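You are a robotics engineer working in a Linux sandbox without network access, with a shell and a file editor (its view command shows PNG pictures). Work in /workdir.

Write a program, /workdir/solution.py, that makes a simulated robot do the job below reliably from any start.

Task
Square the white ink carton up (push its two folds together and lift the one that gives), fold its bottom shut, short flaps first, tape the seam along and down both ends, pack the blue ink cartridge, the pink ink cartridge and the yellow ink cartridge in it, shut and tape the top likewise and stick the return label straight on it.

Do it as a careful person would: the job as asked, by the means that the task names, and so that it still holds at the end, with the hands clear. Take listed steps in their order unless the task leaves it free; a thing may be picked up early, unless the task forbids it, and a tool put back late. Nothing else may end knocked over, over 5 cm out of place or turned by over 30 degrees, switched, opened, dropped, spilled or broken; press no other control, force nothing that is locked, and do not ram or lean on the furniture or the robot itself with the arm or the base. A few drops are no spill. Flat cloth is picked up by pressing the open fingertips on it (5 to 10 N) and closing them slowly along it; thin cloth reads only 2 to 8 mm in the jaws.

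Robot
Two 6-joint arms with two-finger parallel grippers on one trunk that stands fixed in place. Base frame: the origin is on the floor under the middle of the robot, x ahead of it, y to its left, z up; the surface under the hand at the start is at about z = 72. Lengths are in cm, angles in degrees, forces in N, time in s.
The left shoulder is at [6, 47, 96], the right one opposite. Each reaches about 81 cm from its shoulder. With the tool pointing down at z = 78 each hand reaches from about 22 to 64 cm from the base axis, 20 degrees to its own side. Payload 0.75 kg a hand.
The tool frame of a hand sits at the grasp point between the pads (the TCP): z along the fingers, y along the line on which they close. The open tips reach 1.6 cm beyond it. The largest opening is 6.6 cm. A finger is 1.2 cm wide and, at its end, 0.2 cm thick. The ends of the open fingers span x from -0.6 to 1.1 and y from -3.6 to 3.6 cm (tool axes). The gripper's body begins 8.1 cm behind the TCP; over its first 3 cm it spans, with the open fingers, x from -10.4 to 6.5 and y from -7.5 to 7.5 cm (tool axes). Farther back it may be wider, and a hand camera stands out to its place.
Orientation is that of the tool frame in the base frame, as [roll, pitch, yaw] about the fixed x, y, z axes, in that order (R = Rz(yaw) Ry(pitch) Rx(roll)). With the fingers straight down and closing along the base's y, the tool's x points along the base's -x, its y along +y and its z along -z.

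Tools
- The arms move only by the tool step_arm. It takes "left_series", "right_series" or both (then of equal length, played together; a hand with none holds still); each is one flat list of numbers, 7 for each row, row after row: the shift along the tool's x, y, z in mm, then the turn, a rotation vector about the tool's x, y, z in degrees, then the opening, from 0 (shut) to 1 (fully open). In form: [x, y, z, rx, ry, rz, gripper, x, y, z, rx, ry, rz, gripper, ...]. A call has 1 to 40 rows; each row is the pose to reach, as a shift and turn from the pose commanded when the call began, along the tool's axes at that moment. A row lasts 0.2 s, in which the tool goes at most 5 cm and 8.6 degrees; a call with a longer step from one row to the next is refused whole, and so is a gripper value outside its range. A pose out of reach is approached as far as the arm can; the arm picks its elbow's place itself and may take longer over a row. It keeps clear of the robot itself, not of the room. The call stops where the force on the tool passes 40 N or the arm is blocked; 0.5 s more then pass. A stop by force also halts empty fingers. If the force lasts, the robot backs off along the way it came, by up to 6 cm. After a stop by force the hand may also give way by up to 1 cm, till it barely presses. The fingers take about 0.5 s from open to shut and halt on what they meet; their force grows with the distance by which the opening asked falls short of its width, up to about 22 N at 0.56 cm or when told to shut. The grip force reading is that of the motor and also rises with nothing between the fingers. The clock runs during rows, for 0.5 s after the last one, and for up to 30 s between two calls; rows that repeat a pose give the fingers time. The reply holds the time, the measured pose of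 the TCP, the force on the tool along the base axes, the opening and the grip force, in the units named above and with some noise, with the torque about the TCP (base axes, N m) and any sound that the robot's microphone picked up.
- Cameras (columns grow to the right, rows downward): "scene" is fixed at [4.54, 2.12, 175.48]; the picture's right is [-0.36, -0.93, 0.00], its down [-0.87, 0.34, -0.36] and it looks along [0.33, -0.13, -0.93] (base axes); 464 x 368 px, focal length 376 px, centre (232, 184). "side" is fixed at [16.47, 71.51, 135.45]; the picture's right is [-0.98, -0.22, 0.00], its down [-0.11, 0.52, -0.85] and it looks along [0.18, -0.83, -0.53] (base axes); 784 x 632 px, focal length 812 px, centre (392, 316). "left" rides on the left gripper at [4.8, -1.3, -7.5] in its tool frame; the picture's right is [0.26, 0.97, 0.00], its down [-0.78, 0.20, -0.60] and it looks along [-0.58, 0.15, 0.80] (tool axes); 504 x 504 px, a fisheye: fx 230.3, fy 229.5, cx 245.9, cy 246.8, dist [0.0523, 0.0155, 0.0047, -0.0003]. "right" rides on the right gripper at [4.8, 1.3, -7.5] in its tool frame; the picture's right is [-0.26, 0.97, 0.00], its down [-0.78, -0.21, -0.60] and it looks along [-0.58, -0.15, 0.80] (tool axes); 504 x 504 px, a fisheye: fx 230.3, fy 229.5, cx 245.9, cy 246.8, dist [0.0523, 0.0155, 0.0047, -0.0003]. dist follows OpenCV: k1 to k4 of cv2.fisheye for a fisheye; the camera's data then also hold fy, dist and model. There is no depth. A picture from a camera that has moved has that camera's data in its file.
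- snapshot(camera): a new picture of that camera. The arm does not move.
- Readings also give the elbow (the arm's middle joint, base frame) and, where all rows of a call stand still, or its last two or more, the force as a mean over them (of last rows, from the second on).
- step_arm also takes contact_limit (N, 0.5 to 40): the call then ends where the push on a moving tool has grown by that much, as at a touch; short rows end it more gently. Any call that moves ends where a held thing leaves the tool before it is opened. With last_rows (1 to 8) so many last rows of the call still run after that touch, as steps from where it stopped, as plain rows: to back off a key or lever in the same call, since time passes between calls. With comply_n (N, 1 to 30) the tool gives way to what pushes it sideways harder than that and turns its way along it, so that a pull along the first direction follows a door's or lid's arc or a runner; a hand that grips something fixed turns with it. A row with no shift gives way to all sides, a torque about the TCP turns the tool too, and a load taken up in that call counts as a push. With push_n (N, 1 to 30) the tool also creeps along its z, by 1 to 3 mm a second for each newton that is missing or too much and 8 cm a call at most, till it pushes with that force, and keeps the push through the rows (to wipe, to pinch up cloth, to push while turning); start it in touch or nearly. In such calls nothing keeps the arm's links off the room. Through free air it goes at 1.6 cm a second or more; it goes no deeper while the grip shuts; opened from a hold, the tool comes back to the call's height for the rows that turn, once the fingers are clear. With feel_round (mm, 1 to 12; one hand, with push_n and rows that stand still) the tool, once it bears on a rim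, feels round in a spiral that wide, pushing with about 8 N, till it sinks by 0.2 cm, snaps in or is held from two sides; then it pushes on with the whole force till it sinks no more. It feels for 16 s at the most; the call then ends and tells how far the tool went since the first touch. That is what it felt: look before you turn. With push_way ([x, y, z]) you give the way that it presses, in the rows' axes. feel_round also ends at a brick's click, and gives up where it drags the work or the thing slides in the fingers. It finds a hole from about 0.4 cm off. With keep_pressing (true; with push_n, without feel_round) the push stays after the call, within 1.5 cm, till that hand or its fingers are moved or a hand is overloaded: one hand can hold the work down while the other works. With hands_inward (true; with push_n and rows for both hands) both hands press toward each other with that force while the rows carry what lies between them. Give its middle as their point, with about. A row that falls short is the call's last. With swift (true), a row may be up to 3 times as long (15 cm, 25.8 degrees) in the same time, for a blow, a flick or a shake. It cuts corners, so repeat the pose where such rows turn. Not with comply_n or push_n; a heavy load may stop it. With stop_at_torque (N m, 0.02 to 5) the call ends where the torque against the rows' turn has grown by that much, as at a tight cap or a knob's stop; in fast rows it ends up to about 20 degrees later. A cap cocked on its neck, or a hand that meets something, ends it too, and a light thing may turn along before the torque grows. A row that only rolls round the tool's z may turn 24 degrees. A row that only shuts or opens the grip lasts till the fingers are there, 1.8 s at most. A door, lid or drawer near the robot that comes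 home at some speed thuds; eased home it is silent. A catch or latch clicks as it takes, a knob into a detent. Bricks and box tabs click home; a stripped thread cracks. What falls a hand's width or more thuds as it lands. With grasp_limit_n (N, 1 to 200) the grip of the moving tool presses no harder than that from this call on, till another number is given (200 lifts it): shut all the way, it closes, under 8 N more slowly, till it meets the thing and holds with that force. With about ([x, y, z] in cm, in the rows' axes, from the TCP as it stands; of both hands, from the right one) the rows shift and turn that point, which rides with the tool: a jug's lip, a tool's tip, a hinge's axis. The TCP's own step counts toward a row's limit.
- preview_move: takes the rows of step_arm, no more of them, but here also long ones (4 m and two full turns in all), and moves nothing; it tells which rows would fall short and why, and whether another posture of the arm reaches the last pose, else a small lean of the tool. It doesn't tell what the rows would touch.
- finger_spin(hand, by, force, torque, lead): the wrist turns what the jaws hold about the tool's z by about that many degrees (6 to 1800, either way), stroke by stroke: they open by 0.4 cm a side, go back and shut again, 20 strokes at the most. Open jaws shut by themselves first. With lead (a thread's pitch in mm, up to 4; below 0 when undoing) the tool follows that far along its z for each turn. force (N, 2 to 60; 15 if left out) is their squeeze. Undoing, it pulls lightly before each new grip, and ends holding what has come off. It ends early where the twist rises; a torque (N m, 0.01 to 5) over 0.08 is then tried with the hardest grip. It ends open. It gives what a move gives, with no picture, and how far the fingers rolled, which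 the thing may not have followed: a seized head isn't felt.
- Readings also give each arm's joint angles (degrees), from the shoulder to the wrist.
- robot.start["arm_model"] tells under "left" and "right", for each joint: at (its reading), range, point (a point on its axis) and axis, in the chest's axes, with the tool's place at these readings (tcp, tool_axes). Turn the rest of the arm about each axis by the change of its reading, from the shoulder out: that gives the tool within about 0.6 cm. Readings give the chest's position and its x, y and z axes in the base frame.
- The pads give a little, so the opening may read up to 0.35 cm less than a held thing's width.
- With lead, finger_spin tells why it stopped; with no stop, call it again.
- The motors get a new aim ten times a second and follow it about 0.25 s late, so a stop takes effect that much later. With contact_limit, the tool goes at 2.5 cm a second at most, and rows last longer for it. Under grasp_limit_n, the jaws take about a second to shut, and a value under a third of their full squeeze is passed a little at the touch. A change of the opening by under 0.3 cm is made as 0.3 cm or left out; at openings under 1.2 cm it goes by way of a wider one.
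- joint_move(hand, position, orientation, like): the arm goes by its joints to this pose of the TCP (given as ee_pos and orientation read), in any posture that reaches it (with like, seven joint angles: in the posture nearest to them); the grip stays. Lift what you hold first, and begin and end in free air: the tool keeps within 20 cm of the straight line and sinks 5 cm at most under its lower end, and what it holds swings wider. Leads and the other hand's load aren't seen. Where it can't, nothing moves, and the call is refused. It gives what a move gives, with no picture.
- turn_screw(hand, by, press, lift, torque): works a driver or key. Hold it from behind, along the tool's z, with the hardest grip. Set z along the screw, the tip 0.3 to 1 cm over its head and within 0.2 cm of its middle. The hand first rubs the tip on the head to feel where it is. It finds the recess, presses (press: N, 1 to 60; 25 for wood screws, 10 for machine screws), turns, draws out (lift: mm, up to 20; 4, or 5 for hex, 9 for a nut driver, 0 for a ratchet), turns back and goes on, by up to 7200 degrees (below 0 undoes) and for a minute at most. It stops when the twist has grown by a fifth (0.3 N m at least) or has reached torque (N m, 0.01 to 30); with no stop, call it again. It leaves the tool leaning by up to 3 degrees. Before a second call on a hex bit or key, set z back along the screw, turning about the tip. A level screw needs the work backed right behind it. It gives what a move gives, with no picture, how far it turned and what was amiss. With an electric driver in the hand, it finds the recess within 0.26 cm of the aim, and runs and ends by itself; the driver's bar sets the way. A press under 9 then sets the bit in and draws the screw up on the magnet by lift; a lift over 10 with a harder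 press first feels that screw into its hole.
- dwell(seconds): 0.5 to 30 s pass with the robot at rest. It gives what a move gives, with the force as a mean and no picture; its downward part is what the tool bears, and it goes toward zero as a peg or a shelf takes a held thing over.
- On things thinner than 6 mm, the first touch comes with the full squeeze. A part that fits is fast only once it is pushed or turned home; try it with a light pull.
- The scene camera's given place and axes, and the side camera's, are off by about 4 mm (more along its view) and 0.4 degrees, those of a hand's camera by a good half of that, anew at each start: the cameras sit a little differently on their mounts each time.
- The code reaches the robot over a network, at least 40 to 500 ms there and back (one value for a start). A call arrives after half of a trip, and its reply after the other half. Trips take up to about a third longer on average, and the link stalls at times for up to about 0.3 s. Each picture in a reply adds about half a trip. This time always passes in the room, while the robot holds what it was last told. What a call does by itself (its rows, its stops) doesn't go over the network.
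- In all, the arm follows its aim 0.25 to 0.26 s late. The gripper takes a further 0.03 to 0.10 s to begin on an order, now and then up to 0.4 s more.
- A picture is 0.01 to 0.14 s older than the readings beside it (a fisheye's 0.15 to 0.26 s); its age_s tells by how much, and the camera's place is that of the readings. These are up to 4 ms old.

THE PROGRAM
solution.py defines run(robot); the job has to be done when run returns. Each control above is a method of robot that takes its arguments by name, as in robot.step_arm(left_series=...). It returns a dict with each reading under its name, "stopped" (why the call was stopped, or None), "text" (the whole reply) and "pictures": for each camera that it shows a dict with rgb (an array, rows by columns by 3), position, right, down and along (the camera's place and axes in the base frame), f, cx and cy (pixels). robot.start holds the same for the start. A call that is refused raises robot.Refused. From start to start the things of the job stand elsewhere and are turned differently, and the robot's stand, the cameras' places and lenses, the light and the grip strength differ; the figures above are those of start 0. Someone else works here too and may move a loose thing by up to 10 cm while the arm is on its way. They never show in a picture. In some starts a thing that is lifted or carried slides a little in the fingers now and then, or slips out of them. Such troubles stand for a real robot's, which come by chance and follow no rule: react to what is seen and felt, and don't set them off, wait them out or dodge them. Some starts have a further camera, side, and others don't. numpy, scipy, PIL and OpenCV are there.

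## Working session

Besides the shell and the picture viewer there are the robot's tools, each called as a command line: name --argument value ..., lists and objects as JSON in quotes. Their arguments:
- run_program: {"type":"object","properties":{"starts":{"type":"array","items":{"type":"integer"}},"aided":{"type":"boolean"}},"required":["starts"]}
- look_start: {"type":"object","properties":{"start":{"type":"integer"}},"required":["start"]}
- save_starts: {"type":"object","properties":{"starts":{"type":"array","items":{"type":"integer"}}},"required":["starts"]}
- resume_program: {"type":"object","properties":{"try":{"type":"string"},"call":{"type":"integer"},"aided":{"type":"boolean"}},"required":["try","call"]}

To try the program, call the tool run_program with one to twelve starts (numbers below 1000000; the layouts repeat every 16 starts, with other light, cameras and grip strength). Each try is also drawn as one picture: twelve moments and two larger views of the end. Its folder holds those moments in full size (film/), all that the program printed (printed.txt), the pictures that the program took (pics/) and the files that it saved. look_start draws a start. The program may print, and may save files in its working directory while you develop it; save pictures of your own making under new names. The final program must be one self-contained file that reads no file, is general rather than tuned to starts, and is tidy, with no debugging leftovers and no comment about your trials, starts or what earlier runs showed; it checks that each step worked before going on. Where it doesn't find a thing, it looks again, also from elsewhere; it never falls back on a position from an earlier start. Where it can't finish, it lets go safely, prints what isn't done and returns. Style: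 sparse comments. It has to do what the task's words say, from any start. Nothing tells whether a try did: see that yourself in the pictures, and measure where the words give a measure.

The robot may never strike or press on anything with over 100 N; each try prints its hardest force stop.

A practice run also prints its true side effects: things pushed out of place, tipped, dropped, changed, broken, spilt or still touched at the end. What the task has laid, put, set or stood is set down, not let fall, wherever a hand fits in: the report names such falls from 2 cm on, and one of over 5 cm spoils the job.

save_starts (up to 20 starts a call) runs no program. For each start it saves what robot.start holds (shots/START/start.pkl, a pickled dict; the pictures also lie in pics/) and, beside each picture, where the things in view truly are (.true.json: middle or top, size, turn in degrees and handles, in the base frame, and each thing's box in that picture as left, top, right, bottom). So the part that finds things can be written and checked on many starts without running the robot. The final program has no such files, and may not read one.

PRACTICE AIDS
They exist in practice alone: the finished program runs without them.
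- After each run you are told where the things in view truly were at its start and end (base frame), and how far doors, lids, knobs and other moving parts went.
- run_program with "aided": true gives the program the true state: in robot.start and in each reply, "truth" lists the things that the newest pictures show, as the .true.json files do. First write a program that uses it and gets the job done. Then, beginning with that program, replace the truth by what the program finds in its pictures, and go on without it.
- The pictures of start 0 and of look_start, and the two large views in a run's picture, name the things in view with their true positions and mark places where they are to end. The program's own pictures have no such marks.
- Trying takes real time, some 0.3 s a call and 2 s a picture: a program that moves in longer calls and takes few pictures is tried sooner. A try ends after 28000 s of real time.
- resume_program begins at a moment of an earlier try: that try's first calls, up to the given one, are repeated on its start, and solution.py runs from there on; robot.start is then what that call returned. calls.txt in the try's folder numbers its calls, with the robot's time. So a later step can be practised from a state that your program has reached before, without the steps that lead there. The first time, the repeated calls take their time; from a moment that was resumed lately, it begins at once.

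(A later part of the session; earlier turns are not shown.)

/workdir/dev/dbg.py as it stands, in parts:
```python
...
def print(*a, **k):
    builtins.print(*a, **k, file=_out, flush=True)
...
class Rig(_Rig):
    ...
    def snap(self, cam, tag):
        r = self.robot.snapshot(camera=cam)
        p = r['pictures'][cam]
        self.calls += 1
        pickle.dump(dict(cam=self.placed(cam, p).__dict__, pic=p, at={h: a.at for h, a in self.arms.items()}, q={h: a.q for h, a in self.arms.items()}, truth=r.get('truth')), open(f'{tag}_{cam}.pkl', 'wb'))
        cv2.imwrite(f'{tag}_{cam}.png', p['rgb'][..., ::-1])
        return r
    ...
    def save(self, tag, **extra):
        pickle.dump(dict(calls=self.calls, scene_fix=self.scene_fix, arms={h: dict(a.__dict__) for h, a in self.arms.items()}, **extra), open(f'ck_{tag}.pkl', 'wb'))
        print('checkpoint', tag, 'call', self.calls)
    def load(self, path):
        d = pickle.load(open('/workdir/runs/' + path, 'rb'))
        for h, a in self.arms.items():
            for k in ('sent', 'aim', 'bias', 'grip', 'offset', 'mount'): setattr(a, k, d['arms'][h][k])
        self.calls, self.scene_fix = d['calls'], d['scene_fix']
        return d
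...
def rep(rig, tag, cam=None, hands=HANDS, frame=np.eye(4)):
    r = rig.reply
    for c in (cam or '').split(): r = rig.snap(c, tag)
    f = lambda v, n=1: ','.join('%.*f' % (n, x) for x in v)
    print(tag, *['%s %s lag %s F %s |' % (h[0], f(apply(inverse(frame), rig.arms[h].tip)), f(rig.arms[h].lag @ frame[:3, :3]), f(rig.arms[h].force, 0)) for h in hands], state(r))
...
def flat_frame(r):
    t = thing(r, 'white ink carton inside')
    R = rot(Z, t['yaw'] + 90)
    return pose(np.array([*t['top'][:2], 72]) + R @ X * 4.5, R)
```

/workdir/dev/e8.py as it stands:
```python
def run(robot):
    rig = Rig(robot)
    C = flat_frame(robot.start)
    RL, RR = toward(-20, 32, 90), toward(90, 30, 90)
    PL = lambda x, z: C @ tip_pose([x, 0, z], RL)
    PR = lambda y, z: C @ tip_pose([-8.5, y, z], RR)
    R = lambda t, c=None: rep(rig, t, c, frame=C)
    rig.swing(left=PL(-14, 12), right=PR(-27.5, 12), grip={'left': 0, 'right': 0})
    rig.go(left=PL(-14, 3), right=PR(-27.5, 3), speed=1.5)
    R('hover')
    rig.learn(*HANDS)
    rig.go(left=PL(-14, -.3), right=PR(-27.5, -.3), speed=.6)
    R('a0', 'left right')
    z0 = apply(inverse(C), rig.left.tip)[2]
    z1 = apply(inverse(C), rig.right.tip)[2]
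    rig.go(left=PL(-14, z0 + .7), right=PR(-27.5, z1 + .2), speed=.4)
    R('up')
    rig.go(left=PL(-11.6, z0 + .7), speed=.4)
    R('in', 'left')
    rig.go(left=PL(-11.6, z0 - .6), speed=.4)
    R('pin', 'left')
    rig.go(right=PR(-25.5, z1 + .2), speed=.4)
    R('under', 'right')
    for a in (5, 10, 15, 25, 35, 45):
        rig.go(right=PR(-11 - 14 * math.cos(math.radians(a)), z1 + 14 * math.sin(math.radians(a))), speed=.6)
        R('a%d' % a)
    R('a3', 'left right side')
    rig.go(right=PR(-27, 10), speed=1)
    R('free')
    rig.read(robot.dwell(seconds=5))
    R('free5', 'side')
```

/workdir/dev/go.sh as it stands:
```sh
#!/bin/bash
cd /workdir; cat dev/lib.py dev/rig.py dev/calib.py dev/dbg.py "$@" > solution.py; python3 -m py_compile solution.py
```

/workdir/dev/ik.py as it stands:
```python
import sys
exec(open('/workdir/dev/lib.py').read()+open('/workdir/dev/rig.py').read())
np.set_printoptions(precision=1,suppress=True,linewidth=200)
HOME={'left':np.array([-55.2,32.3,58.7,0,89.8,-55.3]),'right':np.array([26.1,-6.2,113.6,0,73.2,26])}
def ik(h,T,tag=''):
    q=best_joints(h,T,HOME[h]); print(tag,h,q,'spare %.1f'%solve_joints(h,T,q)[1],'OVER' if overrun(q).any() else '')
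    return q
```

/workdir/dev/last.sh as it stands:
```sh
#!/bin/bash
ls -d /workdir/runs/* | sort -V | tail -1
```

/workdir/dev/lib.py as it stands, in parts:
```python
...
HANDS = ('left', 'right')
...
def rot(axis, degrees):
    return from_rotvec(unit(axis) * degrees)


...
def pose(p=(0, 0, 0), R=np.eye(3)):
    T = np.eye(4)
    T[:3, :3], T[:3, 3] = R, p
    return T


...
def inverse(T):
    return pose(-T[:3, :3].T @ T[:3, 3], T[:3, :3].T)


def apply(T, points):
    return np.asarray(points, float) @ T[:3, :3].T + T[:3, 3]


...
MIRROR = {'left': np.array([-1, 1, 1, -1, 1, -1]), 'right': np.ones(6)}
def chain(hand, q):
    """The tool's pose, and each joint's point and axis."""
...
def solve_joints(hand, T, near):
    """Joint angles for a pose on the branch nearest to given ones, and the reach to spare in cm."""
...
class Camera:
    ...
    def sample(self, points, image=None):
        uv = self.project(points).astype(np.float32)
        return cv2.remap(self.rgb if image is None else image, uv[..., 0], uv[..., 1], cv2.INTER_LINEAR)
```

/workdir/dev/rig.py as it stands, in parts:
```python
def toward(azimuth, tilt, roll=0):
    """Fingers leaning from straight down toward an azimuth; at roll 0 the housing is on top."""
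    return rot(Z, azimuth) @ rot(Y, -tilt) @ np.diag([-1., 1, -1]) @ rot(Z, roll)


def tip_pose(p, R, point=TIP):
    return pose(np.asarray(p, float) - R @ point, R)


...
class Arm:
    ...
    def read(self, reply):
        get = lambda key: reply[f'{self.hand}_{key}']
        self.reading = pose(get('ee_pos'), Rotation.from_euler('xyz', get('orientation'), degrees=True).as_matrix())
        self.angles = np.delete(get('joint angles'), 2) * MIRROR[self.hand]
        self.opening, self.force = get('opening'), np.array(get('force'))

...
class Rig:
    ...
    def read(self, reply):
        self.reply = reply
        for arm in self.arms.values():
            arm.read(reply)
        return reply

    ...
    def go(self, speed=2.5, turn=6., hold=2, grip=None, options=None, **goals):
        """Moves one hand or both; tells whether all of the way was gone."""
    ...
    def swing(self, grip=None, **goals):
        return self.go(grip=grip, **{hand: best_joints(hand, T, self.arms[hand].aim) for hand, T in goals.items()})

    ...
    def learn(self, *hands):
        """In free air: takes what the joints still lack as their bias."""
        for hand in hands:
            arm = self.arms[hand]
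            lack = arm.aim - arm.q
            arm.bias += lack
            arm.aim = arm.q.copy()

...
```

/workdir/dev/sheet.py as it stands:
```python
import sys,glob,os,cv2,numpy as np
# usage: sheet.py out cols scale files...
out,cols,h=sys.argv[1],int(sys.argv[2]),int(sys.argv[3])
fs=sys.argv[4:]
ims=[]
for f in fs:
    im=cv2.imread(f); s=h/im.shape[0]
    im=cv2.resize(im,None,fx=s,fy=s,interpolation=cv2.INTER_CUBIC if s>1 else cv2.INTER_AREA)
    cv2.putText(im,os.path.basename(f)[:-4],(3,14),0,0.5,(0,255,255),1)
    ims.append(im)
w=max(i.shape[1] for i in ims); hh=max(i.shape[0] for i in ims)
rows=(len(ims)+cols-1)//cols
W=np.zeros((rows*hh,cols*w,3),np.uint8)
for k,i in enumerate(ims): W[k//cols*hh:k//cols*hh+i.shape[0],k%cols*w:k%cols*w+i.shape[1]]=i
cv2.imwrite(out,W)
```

run_program --starts '[8,0,11]'

```text
start 8: the program ran to its end; ended at 54 s after 27 calls; force stops 0; side effects: none; picture: runs/018_start8/film.png
truly, at the start (base frame, cm): white ink carton middle [49.0, 1.9, 72.2], turned -111.0 degrees; blue ink cartridge middle [35.5, -33.0, 74.6], turned 2.0 degrees; white ink carton inside top [44.8, 3.5, 79.8], turned -111.0 degrees; pink ink cartridge middle [43.1, -36.2, 74.6], turned -5.0 degrees; yellow ink cartridge middle [58.0, -30.7, 74.6], turned -140.0 degrees; return label middle [66.9, 25.2, 79.5], turned -93.0 degrees; white ink carton right wall middle [42.3, -15.3, 72.4], turned to 2.0 degrees (shut 90.0, open 0.0); white ink carton right bottom flap middle [34.4, -12.2, 72.4], turned to -0.0 degrees (shut 90.0, open 0.0); white ink carton back wall middle [43.5, -12.0, 73.1], turned to 178.0 degrees (shut 90.0, open 0.0); white ink carton back bottom flap middle [35.3, -8.8, 73.1], turned to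 0.0 degrees (shut 90.0, open 0.0); white ink carton back top flap middle [51.8, -15.3, 73.1], turned to 0.0 degrees (shut 90.0, open 0.0); white ink carton left bottom flap middle [42.4, 8.3, 72.8], turned to 0.0 degrees (shut 90.0, open 0.0); white ink carton front bottom flap middle [40.7, 5.2, 72.2], turned to 0.0 degrees (shut 90.0, open 0.0); blue tape gun middle [50.2, -51.5, 74.9], turned 11.0 degrees; white ink carton left wall middle [50.3, 5.2, 72.8], turned to 2.0 degrees (shut 90.0, open 0.0); white ink carton left top flap middle [58.2, 2.1, 72.8], turned to 0.0 degrees (shut 90.0, open 0.0)
truly, at the end (base frame, cm): white ink carton middle [49.0, 1.9, 72.2], turned -111.0 degrees; blue ink cartridge middle [35.5, -33.0, 74.6], turned 2.0 degrees; white ink carton inside top [44.8, 3.5, 79.8], turned -111.0 degrees; pink ink cartridge middle [43.1, -36.2, 74.6], turned -5.0 degrees; yellow ink cartridge middle [58.0, -30.7, 74.6], turned -140.0 degrees; return label middle [66.9, 25.2, 79.5], turned -93.0 degrees; blue tape gun middle [50.2, -51.5, 74.9], turned 11.0 degrees
truly, parts that move: white ink carton right wall turns from 90 (shut) to 0 (open) degrees: 2 at the start, 2 to 2 on the way, 2 at the end; white ink carton right bottom flap turns from 90 (shut) to 0 (open) degrees: -0 at the start, -0 to -0 on the way, -0 at the end; white ink carton back wall turns from 90 (shut) to 0 (open) degrees: 178 at the start, 178 to 178 on the way, 178 at the end; white ink carton back bottom flap turns from 90 (shut) to 0 (open) degrees: 0 at the start, 0 to 0 on the way, 0 at the end; white ink carton back top flap turns from 90 (shut) to 0 (open) degrees: 0 at the start, 0 to 0 on the way, 0 at the end; white ink carton left bottom flap turns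 from 90 (shut) to 0 (open) degrees: 0 at the start, 0 to 0 on the way, 0 at the end; white ink carton front bottom flap turns from 90 (shut) to 0 (open) degrees: 0 at the start, 0 to 0 on the way, 0 at the end; white ink carton left wall turns from 90 (shut) to 0 (open) degrees: 2 at the start, 2 to 2 on the way, 2 at the end

start 0: the program ran to its end; ended at 54 s after 27 calls; force stops 0; side effects: none; picture: runs/018_start0/film.png
truly, at the start (base frame, cm): white ink carton middle [37.8, 0.0, 72.2], turned -90.0 degrees; blue ink cartridge middle [24.3, -34.0, 74.6], turned 3.0 degrees; white ink carton inside top [33.3, 0.0, 79.8], turned -90.0 degrees; pink ink cartridge middle [45.3, -34.6, 74.6], turned -123.0 degrees; yellow ink cartridge middle [35.0, -33.7, 74.6], turned 21.0 degrees; return label middle [45.3, 25.5, 79.5], turned -90.0 degrees; white ink carton left wall middle [37.8, 3.5, 72.8], turned to 2.0 degrees (shut 90.0, open 0.0); white ink carton left bottom flap middle [29.3, 3.5, 72.8], turned to 0.0 degrees (shut 90.0, open 0.0); white ink carton front bottom flap middle [28.9, 0.0, 72.2], turned to 0.0 degrees (shut 90.0, open 0.0); white ink carton left top flap middle [46.3, 3.5, 72.8], turned to 0.0 degrees (shut 90.0, open 0.0); blue tape gun middle [41.2, -47.3, 74.9], turned -2.0 degrees; white ink carton front top flap middle [46.7, 0.0, 72.2], turned to 0.0 degrees (shut 90.0, open 0.0); white ink carton right bottom flap middle [29.3, -18.5, 72.4], turned to -0.0 degrees (shut 90.0, open 0.0); white ink carton back wall middle [37.8, -15.0, 73.1], turned to 178.0 degrees (shut 90.0, open 0.0); white ink carton back bottom flap middle [28.9, -15.0, 73.1], turned to 0.0 degrees (shut 90.0, open 0.0);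 label feeder middle [47.9, 25.5, 75.7], turned -90.0 degrees
truly, at the end (base frame, cm): white ink carton middle [37.8, 0.0, 72.2], turned -90.0 degrees; blue ink cartridge middle [24.3, -34.0, 74.6], turned 3.0 degrees; white ink carton inside top [33.3, 0.0, 79.8], turned -90.0 degrees; pink ink cartridge middle [45.3, -34.6, 74.6], turned -123.0 degrees; yellow ink cartridge middle [35.0, -33.7, 74.6], turned 21.0 degrees; return label middle [45.3, 25.5, 79.5], turned -90.0 degrees; blue tape gun middle [41.2, -47.3, 74.9], turned -2.0 degrees
truly, parts that move: white ink carton left wall turns from 90 (shut) to 0 (open) degrees: 2 at the start, 2 to 2 on the way, 2 at the end; white ink carton left bottom flap turns from 90 (shut) to 0 (open) degrees: 0 at the start, 0 to 0 on the way, 0 at the end; white ink carton front bottom flap turns from 90 (shut) to 0 (open) degrees: 0 at the start, 0 to 0 on the way, 0 at the end; white ink carton left top flap turns from 90 (shut) to 0 (open) degrees: 0 at the start, 0 to 0 on the way, 0 at the end; white ink carton front top flap turns from 90 (shut) to 0 (open) degrees: 0 at the start, 0 to 0 on the way, 0 at the end; white ink carton right bottom flap turns from 90 (shut) to 0 (open) degrees: -0 at the start, -0 to -0 on the way, -0 at the end; white ink carton back wall turns from 90 (shut) to 0 (open) degrees: 178 at the start, 178 to 178 on the way, 178 at the end; white ink carton back bottom flap turns from 90 (shut) to 0 (open) degrees: 0 at the start, 0 to 0 on the way, 0 at the end

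start 11: the program ran to its end; ended at 53 s after 27 calls; force stops 0; side effects: none; picture: runs/018_start11/film.png
truly, at the start (base frame, cm): blue ink cartridge middle [34.3, -34.0, 74.6], turned 3.0 degrees; white ink carton inside top [43.3, 0.0, 79.8], turned -90.0 degrees; pink ink cartridge middle [56.4, -33.7, 74.6], turned -82.0 degrees; yellow ink cartridge middle [47.7, -34.0, 74.6], turned 2.0 degrees; return label middle [55.3, 25.5, 79.5], turned -90.0 degrees; white ink carton left bottom flap middle [39.3, 3.5, 72.8], turned to 0.0 degrees (shut 90.0, open 0.0); white ink carton front bottom flap middle [38.9, 0.0, 72.2], turned to 0.0 degrees (shut 90.0, open 0.0); white ink carton left wall middle [47.8, 3.5, 72.8], turned to 2.0 degrees (shut 90.0, open 0.0); white ink carton right bottom flap middle [39.3, -18.5, 72.4], turned to -0.0 degrees (shut 90.0, open 0.0); white ink carton back bottom flap middle [38.9, -15.0, 73.1], turned to 0.0 degrees (shut 90.0, open 0.0); white ink carton left top flap middle [56.3, 3.5, 72.8], turned to 0.0 degrees (shut 90.0, open 0.0); white ink carton right wall middle [47.8, -18.5, 72.4], turned to 2.0 degrees (shut 90.0, open 0.0); white ink carton back wall middle [47.8, -15.0, 73.1], turned to 178.0 degrees (shut 90.0, open 0.0); white ink carton front top flap middle [56.7, 0.0, 72.2], turned to 0.0 degrees (shut 90.0, open 0.0); blue tape gun middle [51.2, -47.3, 74.9], turned -2.0 degrees; label feeder middle [57.9, 25.5, 75.7], turned -90.0 degrees
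truly, at the end (base frame, cm): blue ink cartridge middle [34.3, -34.0, 74.6], turned 3.0 degrees; white ink carton inside top [43.3, 0.0, 79.8], turned -90.0 degrees; pink ink cartridge middle [56.4, -33.7, 74.6], turned -82.0 degrees; yellow ink cartridge middle [47.7, -34.0, 74.6], turned 2.0 degrees; return label middle [55.3, 25.5, 79.5], turned -90.0 degrees; blue tape gun middle [51.2, -47.3, 74.9], turned -2.0 degrees
truly, parts that move: white ink carton left bottom flap turns from 90 (shut) to 0 (open) degrees: 0 at the start, 0 to 0 on the way, 0 at the end; white ink carton front bottom flap turns from 90 (shut) to 0 (open) degrees: 0 at the start, 0 to 0 on the way, 0 at the end; white ink carton left wall turns from 90 (shut) to 0 (open) degrees: 2 at the start, 2 to 2 on the way, 2 at the end; white ink carton right bottom flap turns from 90 (shut) to 0 (open) degrees: -0 at the start, -0 to -0 on the way, -0 at the end; white ink carton back bottom flap turns from 90 (shut) to 0 (open) degrees: 0 at the start, 0 to 0 on the way, 0 at the end; white ink carton left top flap turns from 90 (shut) to 0 (open) degrees: 0 at the start, 0 to 0 on the way, 0 at the end; white ink carton right wall turns from 90 (shut) to 0 (open) degrees: 2 at the start, 2 to 2 on the way, 2 at the end; white ink carton back wall turns from 90 (shut) to 0 (open) degrees: 178 at the start, 178 to 178 on the way, 178 at the end
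```

```bash
cd /workdir/runs; cat 018*/out.txt; tail -1 018_start8/calls.txt
```

```text
{'left': 761, 'right': 754} 0.012775304206413936 [ 0.02 -0.91  0.28 -0.45  0.05 -0.13] 
 [[-0.28  0.13 -0.15  0.59 -0.52  1.93  0.15  0.01 -0.36 -0.26 -0.21 -0.04]
 [ 0.15  0.18 -0.   -0.86  0.01 -3.05  0.08  0.44 -0.12  0.07 -0.44 -0.  ]]
True
checkpoint cal call 27
{'left': 978, 'right': 709} 0.010991803192724352 [ 0.3   0.27 -0.51  0.22 -0.11  0.57] 
 [[-0.47 -0.38  0.36  0.65 -1.41 -0.64 -0.08  0.14  0.09 -0.11  0.18 -0.03]
 [-0.26  0.22 -0.51 -0.4   0.96 -0.23 -0.12 -0.12  0.51 -0.14 -0.35  0.01]]
True
checkpoint cal call 27
{'left': 950, 'right': 541} 0.015634422292583713 [ 0.14  0.74 -0.45  0.01  0.41  0.65] 
 [[ 0.04 -0.49  0.44 -3.41 -2.31 -2.15 -0.05  0.15  0.51 -0.01  0.04 -0.08]
 [-0.82  0.13 -0.4  -0.54  4.11  5.09  0.03  0.24  0.17 -0.12 -0.03  0.08]]
True
checkpoint cal call 27
27 53.2 s step_arm
```

```bash
cd /workdir; python3 - <<'E'
s=open('/workdir/dev/e8.py').read()
s=s.replace("    C = flat_frame(robot.start)\n","    rig.load('018_start8/ck_cal.pkl')\n    C = flat_frame(rig.snap('scene', 's'))\n")
s=s.replace("    rig.learn(*HANDS)\n","").replace("R('a0', 'left right')","R('a0')").replace("PL(-11.6,","PL(-11.8,").replace("toward(-20, 32, 90)","toward(-5, 30, 90)")
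s=s.replace("    R('a3', 'left right side')\n","    R('a3', 'left right side')\n    rig.save('a45')\n")
open('/workdir/dev/e8.py','w').write(s)
E
dev/go.sh dev/e8.py
```

```text
(no output)
```

resume_program --try "018_start8" --call 27 --aided true

```text
start 8: the program ran to its end; ended at 99 s after 23 calls; force stops 0; side effects: ink carton left bottom is still touched; picture: runs/019_start8/film.png
truly, at the start (base frame, cm): white ink carton middle [49.0, 1.9, 72.2], turned -111.0 degrees; blue ink cartridge middle [35.5, -33.0, 74.6], turned 2.0 degrees; white ink carton inside top [44.8, 3.5, 79.8], turned -111.0 degrees; pink ink cartridge middle [43.1, -36.2, 74.6], turned -5.0 degrees; yellow ink cartridge middle [58.0, -30.7, 74.6], turned -140.0 degrees; return label middle [66.9, 25.2, 79.5], turned -93.0 degrees; white ink carton right wall middle [42.3, -15.3, 72.4], turned to 2.0 degrees (shut 90.0, open 0.0); white ink carton right bottom flap middle [34.4, -12.2, 72.4], turned to -0.0 degrees (shut 90.0, open 0.0); white ink carton back wall middle [43.5, -12.0, 73.1], turned to 178.0 degrees (shut 90.0, open 0.0); white ink carton back bottom flap middle [35.3, -8.8, 73.1], turned to 0.0 degrees (shut 90.0, open 0.0); white ink carton back top flap middle [51.8, -15.3, 73.1], turned to 0.0 degrees (shut 90.0, open 0.0); white ink carton left bottom flap middle [42.4, 8.3, 72.8], turned to 0.0 degrees (shut 90.0, open 0.0); white ink carton front bottom flap middle [40.7, 5.2, 72.2], turned to 0.0 degrees (shut 90.0, open 0.0); blue tape gun middle [50.2, -51.5, 74.9], turned 11.0 degrees; white ink carton left wall middle [50.3, 5.2, 72.8], turned to 2.0 degrees (shut 90.0, open 0.0); white ink carton left top flap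 middle [58.2, 2.1, 72.8], turned to 0.0 degrees (shut 90.0, open 0.0)
truly, at the end (base frame, cm): white ink carton middle [50.1, 2.0, 72.2], turned -110.0 degrees; blue ink cartridge middle [35.5, -33.0, 74.6], turned 2.0 degrees; white ink carton inside top [46.0, 3.6, 79.9], turned -110.0 degrees; pink ink cartridge middle [43.1, -36.2, 74.6], turned -5.0 degrees; yellow ink cartridge middle [58.0, -30.7, 74.6], turned -140.0 degrees; return label middle [66.9, 25.2, 79.5], turned -93.0 degrees; white ink carton front bottom flap middle [41.8, 5.1, 72.2], turned to -0.0 degrees (shut 90.0, open 0.0); white ink carton left bottom flap middle [43.4, 8.3, 72.8], turned to 0.5 degrees (shut 90.0, open 0.0); white ink carton left wall middle [51.4, 5.3, 72.8], turned to 2.0 degrees (shut 90.0, open 0.0); white ink carton right bottom flap middle [35.7, -12.4, 72.5], turned to 0.7 degrees (shut 90.0, open 0.0); white ink carton back bottom flap middle [36.6, -8.9, 73.1], turned to -0.6 degrees (shut 90.0, open 0.0); white ink carton back wall middle [44.9, -12.0, 73.1], turned to 178.0 degrees (shut 90.0, open 0.0); white ink carton left top flap middle [59.3, 2.4, 72.8], turned to 0.3 degrees (shut 90.0, open 0.0); white ink carton front top flap middle [58.5, -1.1, 72.2], turned to -0.0 degrees (shut 90.0, open 0.0); white ink carton back top flap middle [53.3, -15.1, 73.1], turned to 0.3 degrees (shut 90.0, open 0.0); label feeder middle [69.5, 25.1, 75.7], turned -93.0 degrees
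truly, parts that move: white ink carton right wall turns from 90 (shut) to 0 (open) degrees: 2 at the start, 2 to 2 on the way, 2 at the end; white ink carton right bottom flap turns from 90 (shut) to 0 (open) degrees: -0 at the start, -0.1 to 5 on the way, 0.7 at the end; white ink carton back wall turns from 90 (shut) to 0 (open) degrees: 178 at the start, 178 to 178 on the way, 178 at the end; white ink carton back bottom flap turns from 90 (shut) to 0 (open) degrees: 0 at the start, -4.9 to 0 on the way, -0.6 at the end; white ink carton back top flap turns from 90 (shut) to 0 (open) degrees: 0 at the start, 0 to 0.3 on the way, 0.3 at the end; white ink carton left bottom flap turns from 90 (shut) to 0 (open) degrees: 0 at the start, 0 to 7 on the way, 0.5 at the end; white ink carton front bottom flap turns from 90 (shut) to 0 (open) degrees: 0 at the start, -6.8 to 0 on the way, -0 at the end; white ink carton left wall turns from 90 (shut) to 0 (open) degrees: 2 at the start, 2 to 2 on the way, 2 at the end
```

```bash
cd $(/workdir/dev/last.sh); pwd; cat out.txt; rm /workdir/v/a.png; python3 /workdir/dev/sheet.py /workdir/v/a.png 3 380 in_left.png pin_left.png under_right.png a3_left.png a3_right.png a3_side.png
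```

```text
/workdir/runs/019_start8
hover l -13.9,-0.2,3.3 lag -0.1,0.2,-0.3 F -0,0,-0 | r -8.4,-27.5,3.1 lag -0.1,0.0,-0.1 F -0,2,0 |  C=[49.0, 1.9, 72.2]/-111/0 LW=2
a0 l -13.8,-0.2,0.1 lag -0.2,0.2,-0.4 F 0,0,-1 | r -8.2,-27.4,0.1 lag -0.3,-0.1,-0.4 F -6,-10,17 |  C=[49.0, 1.9, 72.2]/-111/0 LW=2
up l -13.8,-0.2,0.9 lag -0.2,0.2,-0.1 F 2,-2,-2 | r -8.2,-27.5,0.2 lag -0.3,0.0,0.1 F 1,1,-1 |  C=[49.0, 1.9, 72.2]/-111/0 LW=2
in l -11.8,-0.2,1.1 lag -0.0,0.2,-0.3 F -1,2,1 | r -8.4,-27.6,0.2 lag -0.1,0.1,0.1 F 0,-1,-1 |  C=[49.2, 1.7, 72.2]/-112/0 LW=2
pin l -11.1,-0.6,1.1 lag -0.7,0.6,-1.6 F -2,3,6 | r -8.3,-27.5,0.2 lag -0.2,0.0,0.1 F -1,0,-1 |  C=[49.7, 1.1, 72.2]/-112/0 LW=2
under l -10.8,-0.2,1.2 lag -1.0,0.2,-1.7 F -1,6,10 | r -8.0,-26.3,0.2 lag -0.5,0.8,0.1 F -4,-12,8 |  C=[50.0, 1.5, 72.2]/-112/0 LW=2
a5 l -10.7,-0.0,1.2 lag -1.1,0.0,-1.6 F 1,5,9 | r -8.2,-26.0,0.3 lag -0.3,1.1,1.0 F 0,-8,-3 |  C=[50.1, 1.7, 72.2]/-112/0 lb=1 LW=2
a10 l -10.7,-0.0,1.2 lag -1.1,0.0,-1.7 F -2,5,10 | r -8.4,-26.0,1.1 lag -0.1,1.2,1.5 F 2,-4,0 |  C=[50.1, 1.7, 72.5]/-113/1 bb=-2 fb=-4 lb=4 LW=2 rb=3
a15 l -10.6,0.1,1.3 lag -1.2,-0.1,-1.8 F -2,8,15 | r -8.2,-25.8,2.3 lag -0.3,1.3,1.5 F 1,-7,-8 |  C=[50.2, 2.0, 74.4]/-112/6 bb=-5 fb=-7 lb=7 LW=2 rb=5
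a25 l -10.9,-0.2,1.2 lag -0.9,0.2,-1.6 F 1,2,7 | r -8.5,-23.8,5.8 lag 0.0,0.1,0.2 F 0,0,-1 |  C=[50.1, 2.0, 72.2]/-110/0 bb=-1 LW=2 rb=1
a35 l -10.9,-0.2,1.2 lag -0.9,0.2,-1.6 F 0,3,9 | r -8.4,-22.6,8.0 lag -0.1,0.1,0.2 F 1,1,-0 |  C=[50.1, 2.0, 72.2]/-110/0 bb=-1 LW=2 rb=1
a45 l -10.9,-0.2,1.1 lag -0.9,0.2,-1.6 F 1,3,8 | r -8.4,-21.1,9.8 lag -0.1,0.2,0.3 F 1,-0,-1 |  C=[50.1, 2.0, 72.2]/-110/0 bb=-1 LW=2 rb=1
a3 l -10.9,-0.2,1.1 lag -0.9,0.2,-1.6 F 1,3,8 | r -8.4,-21.1,9.8 lag -0.1,0.2,0.3 F 1,-0,-1 |  C=[50.1, 2.0, 72.2]/-110/0 bb=-1 LW=2
checkpoint a45 call 47
free l -10.9,-0.3,1.1 lag -0.9,0.3,-1.6 F 0,3,9 | r -8.3,-27.0,9.9 lag -0.2,0.0,0.1 F 3,2,0 |  C=[50.1, 2.0, 72.2]/-110/0 bb=-1 LW=2
free5 l -10.9,-0.3,1.1 lag -0.9,0.3,-1.6 F 0,3,8 | r -8.3,-27.0,9.9 lag -0.2,0.0,0.1 F 2,1,-1 |  C=[50.1, 2.0, 72.2]/-110/0 bb=-1 LW=2
```

View /workdir/v/a.png

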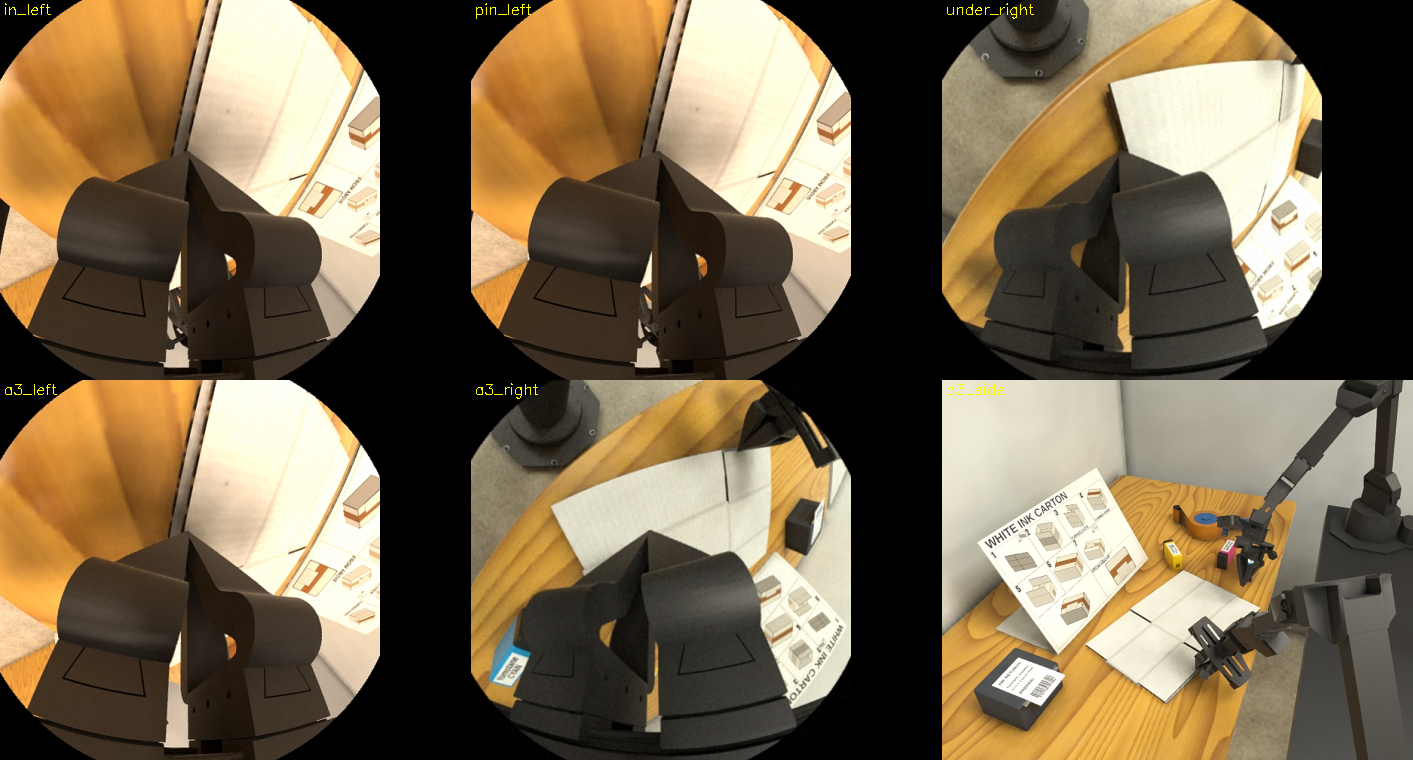

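```bash
cd /workdir; python3 - <<'E'
exec(open('/workdir/dev/ik.py').read())
import pickle,glob
np.set_printoptions(precision=3)
for d in ['runs/013_start21','runs/013_start42','runs/011_start0','runs/007_start0']:
  L=pickle.load(open(d+'/log.pkl','rb'))
  for h in HANDS:
    Es,Ts=[],[]
    for e in L:
        q=np.delete(e['r'][h+'_joint angles'],2)*MIRROR[h]; qc=solve_joints(h,e['cmd'][h],q)[0]
        T,P,A=chain(h,q)
        tau=(np.cross(T[:3,3]-P,e['r'][h+'_force'])*A).sum(1)/100+A@e['r'][h+'_ft_torque']
        Es.append(qc-q);Ts.append(-tau)
    Es,Ts=np.array(Es),np.array(Ts)
    print(d[5:],h,np.array([np.polyfit(Ts[:,i],Es[:,i],1)[0] for i in range(6)]),np.array([np.corrcoef(Ts[:,i],Es[:,i])[0,1] for i in range(6)]).round(2))
E
cat > dev/e12.py <<'E'
def run(robot):
    rig = Rig(robot)
    rig.load('018_start8/ck_cal.pkl')
    C = flat_frame(rig.snap('scene', 's'))
    RL, RR = toward(-90, 28, -90), toward(90, 33, 90)
    PL = lambda y, z: C @ tip_pose([0, y, z], RL)
    PR = lambda y, z: C @ tip_pose([0, y, z], RR)
    R = lambda t, c=None: rep(rig, t, c, frame=C)
    rig.swing(left=PL(12.5, 12), right=PR(-27.5, 12), grip={'left': 0, 'right': 0})
    rig.go(left=PL(12.5, 2), right=PR(-27.5, 2), speed=1.5)
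    rig.learn(*HANDS)
    rig.go(left=PL(12.5, 0), right=PR(-27.5, .3), speed=.6)
    R('a0', 'left right')
    rig.go(left=PL(11.4, 0), right=PR(-26.2, .3), speed=.4)
    R('a1', 'left right')
    for d in (.4, .8, 1.2, 1.6, 2, 2.5, 3):
        rig.go(left=PL(11.4 - min(d, 1) * .6, -.1), right=PR(-26.2 + d, .3 + d * .8), speed=.4)
        R('d%.1f' % d)
    R('a3', 'left side')
    rig.save('sq')
E
dev/go.sh dev/e12.py
```

```text
013_start21 left [ 0.136  0.346  0.222  0.222 -0.031  2.735] [ 0.25  0.22  0.83  0.06 -0.07  0.16]
013_start21 right [ 0.189  0.451  0.234  0.291 -0.04  -1.259] [ 0.36  0.28  0.87  0.14 -0.12 -0.11]
013_start42 left [ 0.106  0.326  0.238  0.015 -0.048  3.157] [ 0.2   0.18  0.82  0.   -0.11  0.14]
013_start42 right [ 0.155  0.319  0.242 -0.019 -0.069 -2.473] [ 0.29  0.21  0.86 -0.01 -0.17 -0.2 ]
011_start0 left [0.278 0.141 0.147 0.735 0.24  2.922] [0.99 0.18 0.95 0.99 0.89 0.98]
011_start0 right [0.37  0.287 0.172 0.812 0.581 3.447] [0.99 0.97 0.95 0.99 0.97 0.99]
007_start0 left [-0.006  0.186  0.136 -0.431 -0.715 -2.324] [-0.01  0.46  0.67 -0.32 -0.67 -0.14]
007_start0 right [ 0.369  0.553 -0.04   1.014  0.381 -5.312] [ 0.99  0.79 -0.21  0.96  0.94 -0.57]
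```

resume_program --try "018_start8" --call 27 --aided true

```text
start 8: the program ran to its end; ended at 82 s after 18 calls; force stops 0; side effects: none; picture: runs/020_start8/film.png
truly, at the start (base frame, cm): white ink carton middle [49.0, 1.9, 72.2], turned -111.0 degrees; blue ink cartridge middle [35.5, -33.0, 74.6], turned 2.0 degrees; white ink carton inside top [44.8, 3.5, 79.8], turned -111.0 degrees; pink ink cartridge middle [43.1, -36.2, 74.6], turned -5.0 degrees; yellow ink cartridge middle [58.0, -30.7, 74.6], turned -140.0 degrees; return label middle [66.9, 25.2, 79.5], turned -93.0 degrees; white ink carton right wall middle [42.3, -15.3, 72.4], turned to 2.0 degrees (shut 90.0, open 0.0); white ink carton right bottom flap middle [34.4, -12.2, 72.4], turned to -0.0 degrees (shut 90.0, open 0.0); white ink carton back wall middle [43.5, -12.0, 73.1], turned to 178.0 degrees (shut 90.0, open 0.0); white ink carton back bottom flap middle [35.3, -8.8, 73.1], turned to 0.0 degrees (shut 90.0, open 0.0); white ink carton back top flap middle [51.8, -15.3, 73.1], turned to 0.0 degrees (shut 90.0, open 0.0); white ink carton left bottom flap middle [42.4, 8.3, 72.8], turned to 0.0 degrees (shut 90.0, open 0.0); white ink carton front bottom flap middle [40.7, 5.2, 72.2], turned to 0.0 degrees (shut 90.0, open 0.0); blue tape gun middle [50.2, -51.5, 74.9], turned 11.0 degrees; white ink carton left wall middle [50.3, 5.2, 72.8], turned to 2.0 degrees (shut 90.0, open 0.0); white ink carton left top flap middle [58.2, 2.1, 72.8], turned to 0.0 degrees (shut 90.0, open 0.0)
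truly, at the end (base frame, cm): white ink carton middle [49.0, 1.9, 72.2], turned -111.0 degrees; blue ink cartridge middle [36.8, -30.9, 74.6], turned 1.0 degrees; white ink carton inside top [44.8, 3.5, 79.8], turned -111.0 degrees; pink ink cartridge middle [43.1, -36.2, 74.6], turned -5.0 degrees; yellow ink cartridge middle [58.0, -30.7, 74.6], turned -140.0 degrees; return label middle [66.9, 25.2, 79.5], turned -93.0 degrees; white ink carton back wall middle [43.5, -12.0, 73.1], turned to 178.0 degrees (shut 90.0, open 0.0); white ink carton left wall middle [50.3, 5.2, 72.8], turned to 2.0 degrees (shut 90.0, open 0.0); white ink carton right bottom flap middle [34.4, -12.2, 72.4], turned to -0.0 degrees (shut 90.0, open 0.0); white ink carton back top flap middle [51.8, -15.3, 73.1], turned to 0.0 degrees (shut 90.0, open 0.0); white ink carton left bottom flap middle [42.4, 8.3, 72.8], turned to 0.0 degrees (shut 90.0, open 0.0); white ink carton left top flap middle [58.2, 2.1, 72.8], turned to 0.0 degrees (shut 90.0, open 0.0); white ink carton back bottom flap middle [35.3, -8.8, 73.1], turned to 0.0 degrees (shut 90.0, open 0.0); white ink carton front bottom flap middle [40.7, 5.2, 72.2], turned to 0.0 degrees (shut 90.0, open 0.0); white ink carton front top flap middle [57.3, -1.3, 72.2], turned to 0.0 degrees (shut 90.0, open 0.0); label feeder middle [69.5, 25.1, 75.7], turned -93.0 degrees
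truly, parts that move: white ink carton right wall turns from 90 (shut) to 0 (open) degrees: 2 at the start, 2 to 2 on the way, 2 at the end; white ink carton right bottom flap turns from 90 (shut) to 0 (open) degrees: -0 at the start, -0 to -0 on the way, -0 at the end; white ink carton back wall turns from 90 (shut) to 0 (open) degrees: 178 at the start, 178 to 178 on the way, 178 at the end; white ink carton back bottom flap turns from 90 (shut) to 0 (open) degrees: 0 at the start, 0 to 0 on the way, 0 at the end; white ink carton back top flap turns from 90 (shut) to 0 (open) degrees: 0 at the start, 0 to 0 on the way, 0 at the end; white ink carton left bottom flap turns from 90 (shut) to 0 (open) degrees: 0 at the start, 0 to 0 on the way, 0 at the end; white ink carton front bottom flap turns from 90 (shut) to 0 (open) degrees: 0 at the start, 0 to 0 on the way, 0 at the end; white ink carton left wall turns from 90 (shut) to 0 (open) degrees: 2 at the start, 2 to 2 on the way, 2 at the end
```

```bash
cd $(/workdir/dev/last.sh); pwd; cat out.txt; rm /workdir/v/a.png; python3 /workdir/dev/sheet.py /workdir/v/a.png 3 380 a0_left.png a0_right.png a1_left.png a1_right.png a3_left.png a3_side.png
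```

```text
/workdir/runs/020_start8
a0 l 0.1,12.4,0.3 lag -0.1,0.1,-0.3 F -0,0,0 | r 0.8,-26.7,2.2 lag -0.8,-0.8,-1.9 F -7,-3,26 |  C=[49.0, 1.9, 72.2]/-111/0 LW=2
a1 l 0.1,11.4,0.2 lag -0.1,0.0,-0.2 F -1,0,-1 | r 1.2,-25.6,2.1 lag -1.2,-0.6,-1.8 F -6,-7,28 |  C=[49.0, 1.9, 72.2]/-111/0 LW=2
d0.4 l 0.1,11.4,0.2 lag -0.1,-0.2,-0.3 F -2,3,1 | r 0.9,-25.1,2.1 lag -0.9,-0.7,-1.5 F -2,-1,16 |  C=[49.0, 1.9, 72.2]/-111/0 LW=2
d0.8 l 0.2,10.9,0.3 lag -0.2,0.1,-0.4 F -8,3,2 | r 0.6,-24.8,2.1 lag -0.6,-0.6,-1.2 F -2,-1,13 |  C=[49.0, 1.9, 72.2]/-111/0 LW=2
d1.2 l 0.1,10.8,0.3 lag -0.1,0.0,-0.4 F 1,0,0 | r 0.4,-24.6,2.0 lag -0.4,-0.4,-0.8 F -3,-0,6 |  C=[49.0, 1.9, 72.2]/-111/0 LW=2
d1.6 l 0.1,10.8,0.3 lag -0.1,0.0,-0.4 F 0,-1,1 | r 0.4,-24.3,2.2 lag -0.4,-0.3,-0.6 F -1,-1,1 |  C=[49.0, 1.9, 72.2]/-111/0 LW=2
d2.0 l 0.1,10.8,0.3 lag -0.1,0.0,-0.4 F -0,-0,1 | r 0.3,-23.9,2.2 lag -0.3,-0.3,-0.3 F -0,-1,0 |  C=[49.0, 1.9, 72.2]/-111/0 LW=2
d2.5 l 0.1,10.7,0.3 lag -0.1,0.1,-0.4 F 0,0,0 | r 0.1,-23.5,2.3 lag -0.1,-0.2,-0.0 F -1,-0,-0 |  C=[49.0, 1.9, 72.2]/-111/0 LW=2
d3.0 l 0.1,10.8,0.2 lag -0.1,0.0,-0.3 F -0,-0,0 | r 0.1,-23.1,2.5 lag -0.1,-0.1,0.2 F 0,-0,-1 |  C=[49.0, 1.9, 72.2]/-111/0 LW=2
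a3 l 0.1,10.8,0.2 lag -0.1,0.0,-0.3 F -0,-0,0 | r 0.1,-23.1,2.5 lag -0.1,-0.1,0.2 F 0,-0,-1 |  C=[49.0, 1.9, 72.2]/-111/0 LW=2
checkpoint sq call 45
```

View /workdir/v/a.png

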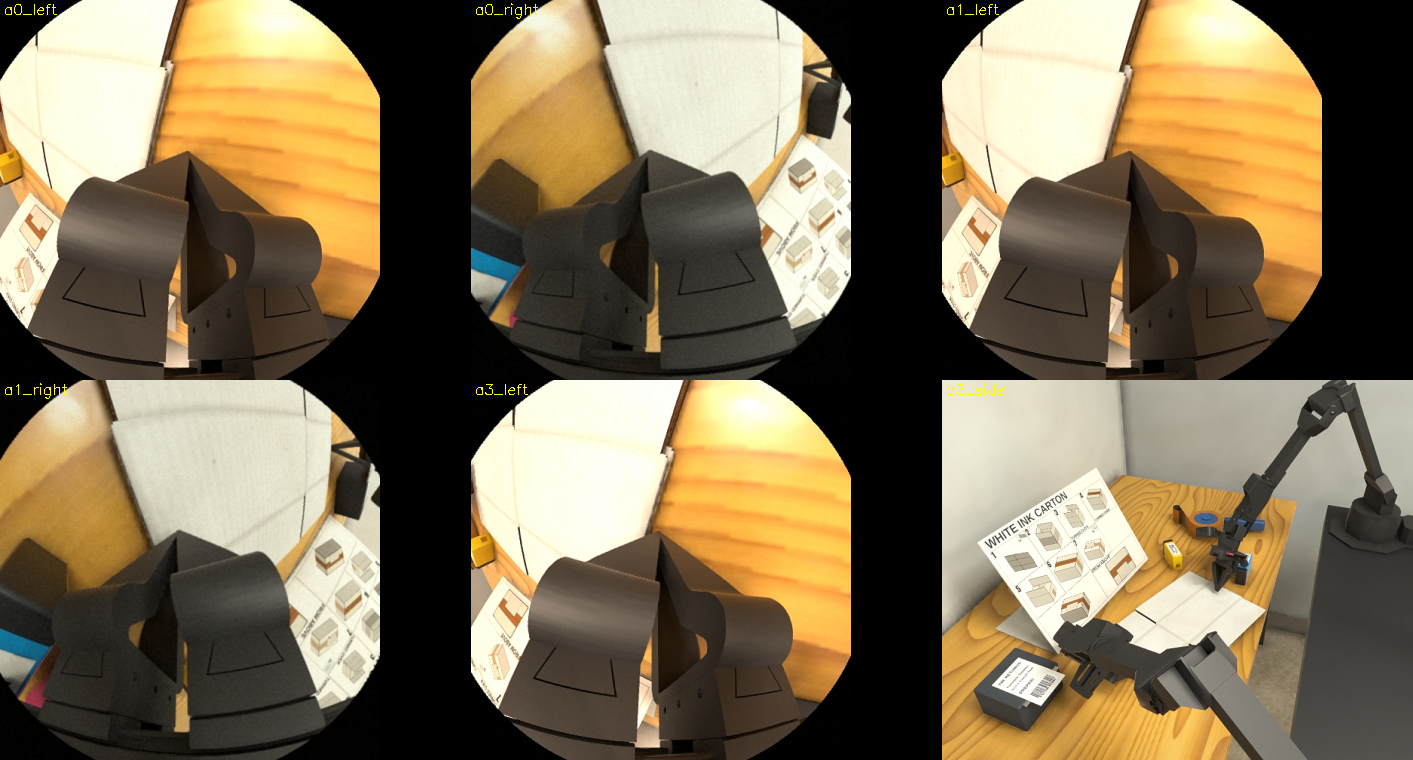

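```bash
cd /workdir; cat > dev/view.py <<'E'
exec(open('/workdir/dev/ik.py').read())
import pickle,glob
def cam(f):
    e=pickle.load(open(f,'rb')); c=Camera.__new__(Camera); c.__dict__.update(e['cam']); c.e=e; return c
def ortho(c,F,xr,yr,z,res,step=1):
    gx,gy=np.meshgrid(np.arange(xr[1],xr[0],-1/res),np.arange(yr[1],yr[0],-1/res),indexing='ij')
    im=c.sample(apply(F,np.dstack([gx,gy,np.full_like(gx,z)])))[...,::-1].copy()
    for y in range(int(np.ceil(yr[0])),int(yr[1])+1):
        if y%step: continue
        u=int(round((yr[1]-y)*res)); cv2.line(im,(u,0),(u,14),(255,0,0),1); cv2.putText(im,str(y),(u+2,24),0,.4,(255,0,0))
        for x in range(int(np.ceil(xr[0])),int(xr[1])+1):
            if x%step==0: cv2.circle(im,(u,int(round((xr[1]-x)*res))),1,(0,0,255),-1)
    for x in range(int(np.ceil(xr[0])),int(xr[1])+1):
        if x%step==0: cv2.putText(im,str(x),(2,int(round((xr[1]-x)*res))),0,.4,(255,0,0))
    return im
def hs(ims):
    h=max(i.shape[0] for i in ims); return np.hstack([np.pad(i,((0,h-i.shape[0]),(0,4),(0,0))) for i in ims])
def vs(ims):
    w=max(i.shape[1] for i in ims); return np.vstack([np.pad(i,((0,4),(0,w-i.shape[1]),(0,0))) for i in ims])
E
python3 - <<'E'
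exec(open('/workdir/dev/view.py').read())
C=pose([49.0,1.9,72],rot(Z,-21))
a=cam('runs/020_start8/a0_left.pkl'); b=cam('runs/020_start8/a3_left.pkl'); r=cam('runs/020_start8/a0_right.pkl'); i=cam('runs/019_start8/in_left.pkl')
print(apply(inverse(C),a.T[:3,3]),apply(inverse(C),r.T[:3,3]))
cv2.imwrite('v/a.png',hs([ortho(a,C,(-13,1),(9,14),.35,50),ortho(b,C,(-13,1),(9,14),.35,50),ortho(r,C,(-13,1),(-28,-23),1.22,50),ortho(i,C,(-15,-1),(2,12),.35,50)]))
E
```

```text
[-4.3 15.5  8.3] [ -3.7 -30.4  10.3]
```

View /workdir/v/a.png

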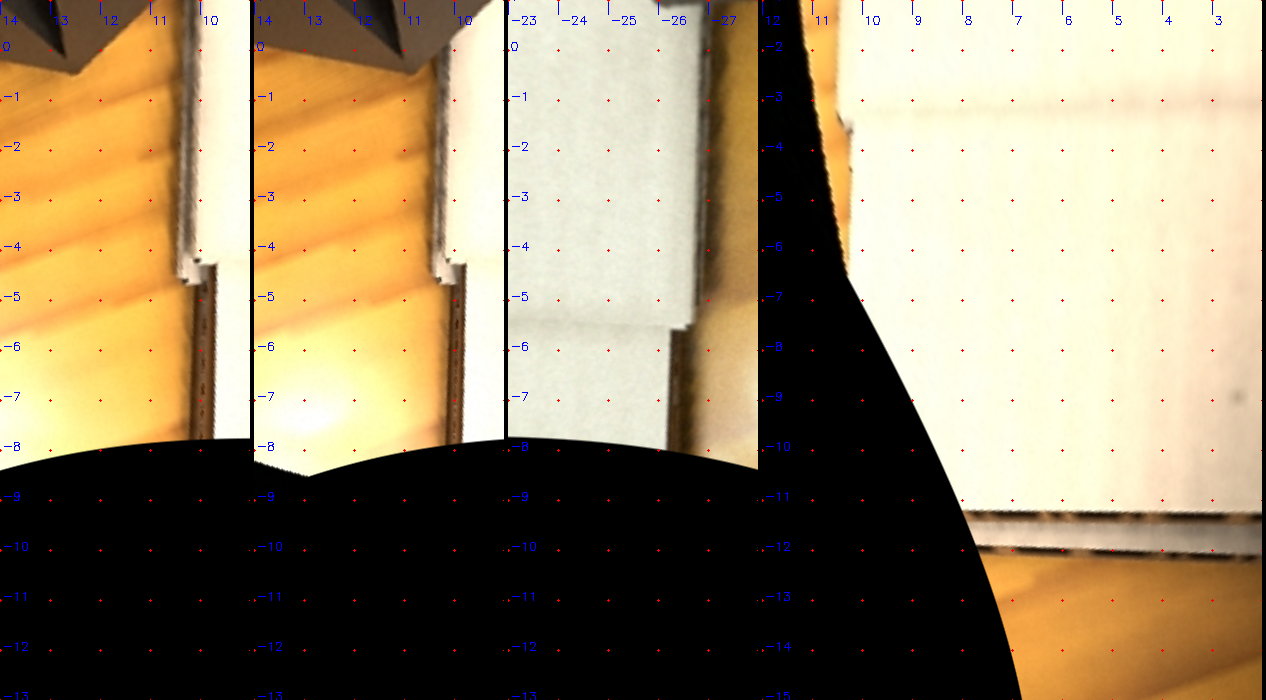

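```bash
cd /workdir; python3 - <<'E'
exec(open('/workdir/dev/view.py').read())
ims=[]
for run,C in (('018_start8',pose([49.0,1.9,72],rot(Z,-21))),('018_start0',pose([37.8,0,72])),('018_start11',pose([47.8,0,72]))):
    ck=pickle.load(open(f'runs/{run}/ck_cal.pkl','rb'))
    f=sorted(glob.glob(f'runs/{run}/p*_scene.pkl'))[0]
    c=cam(f); c.T=c.T@ck['scene_fix']
    im=ortho(c,C,(-15,15),(-29,14),1.0,14,step=100)
    P=lambda x,y:(int(round((14-y)*14)),int(round((15-x)*14)))
    for a,b in (((-12.5,10.7),(12.5,10.7)),((-12.5,-25.7),(12.5,-25.7)),((-12.5,10.7),(-12.5,-25.7)),((12.5,10.7),(12.5,-25.7)),((5,-4),(12.5,-4)),((-5,-4),(-12.5,-4))): cv2.line(im,P(*a),P(*b),(0,0,255),1)
    ims.append(im)
cv2.imwrite('v/a.png',hs(ims))
E
```

```text
(no output)
```

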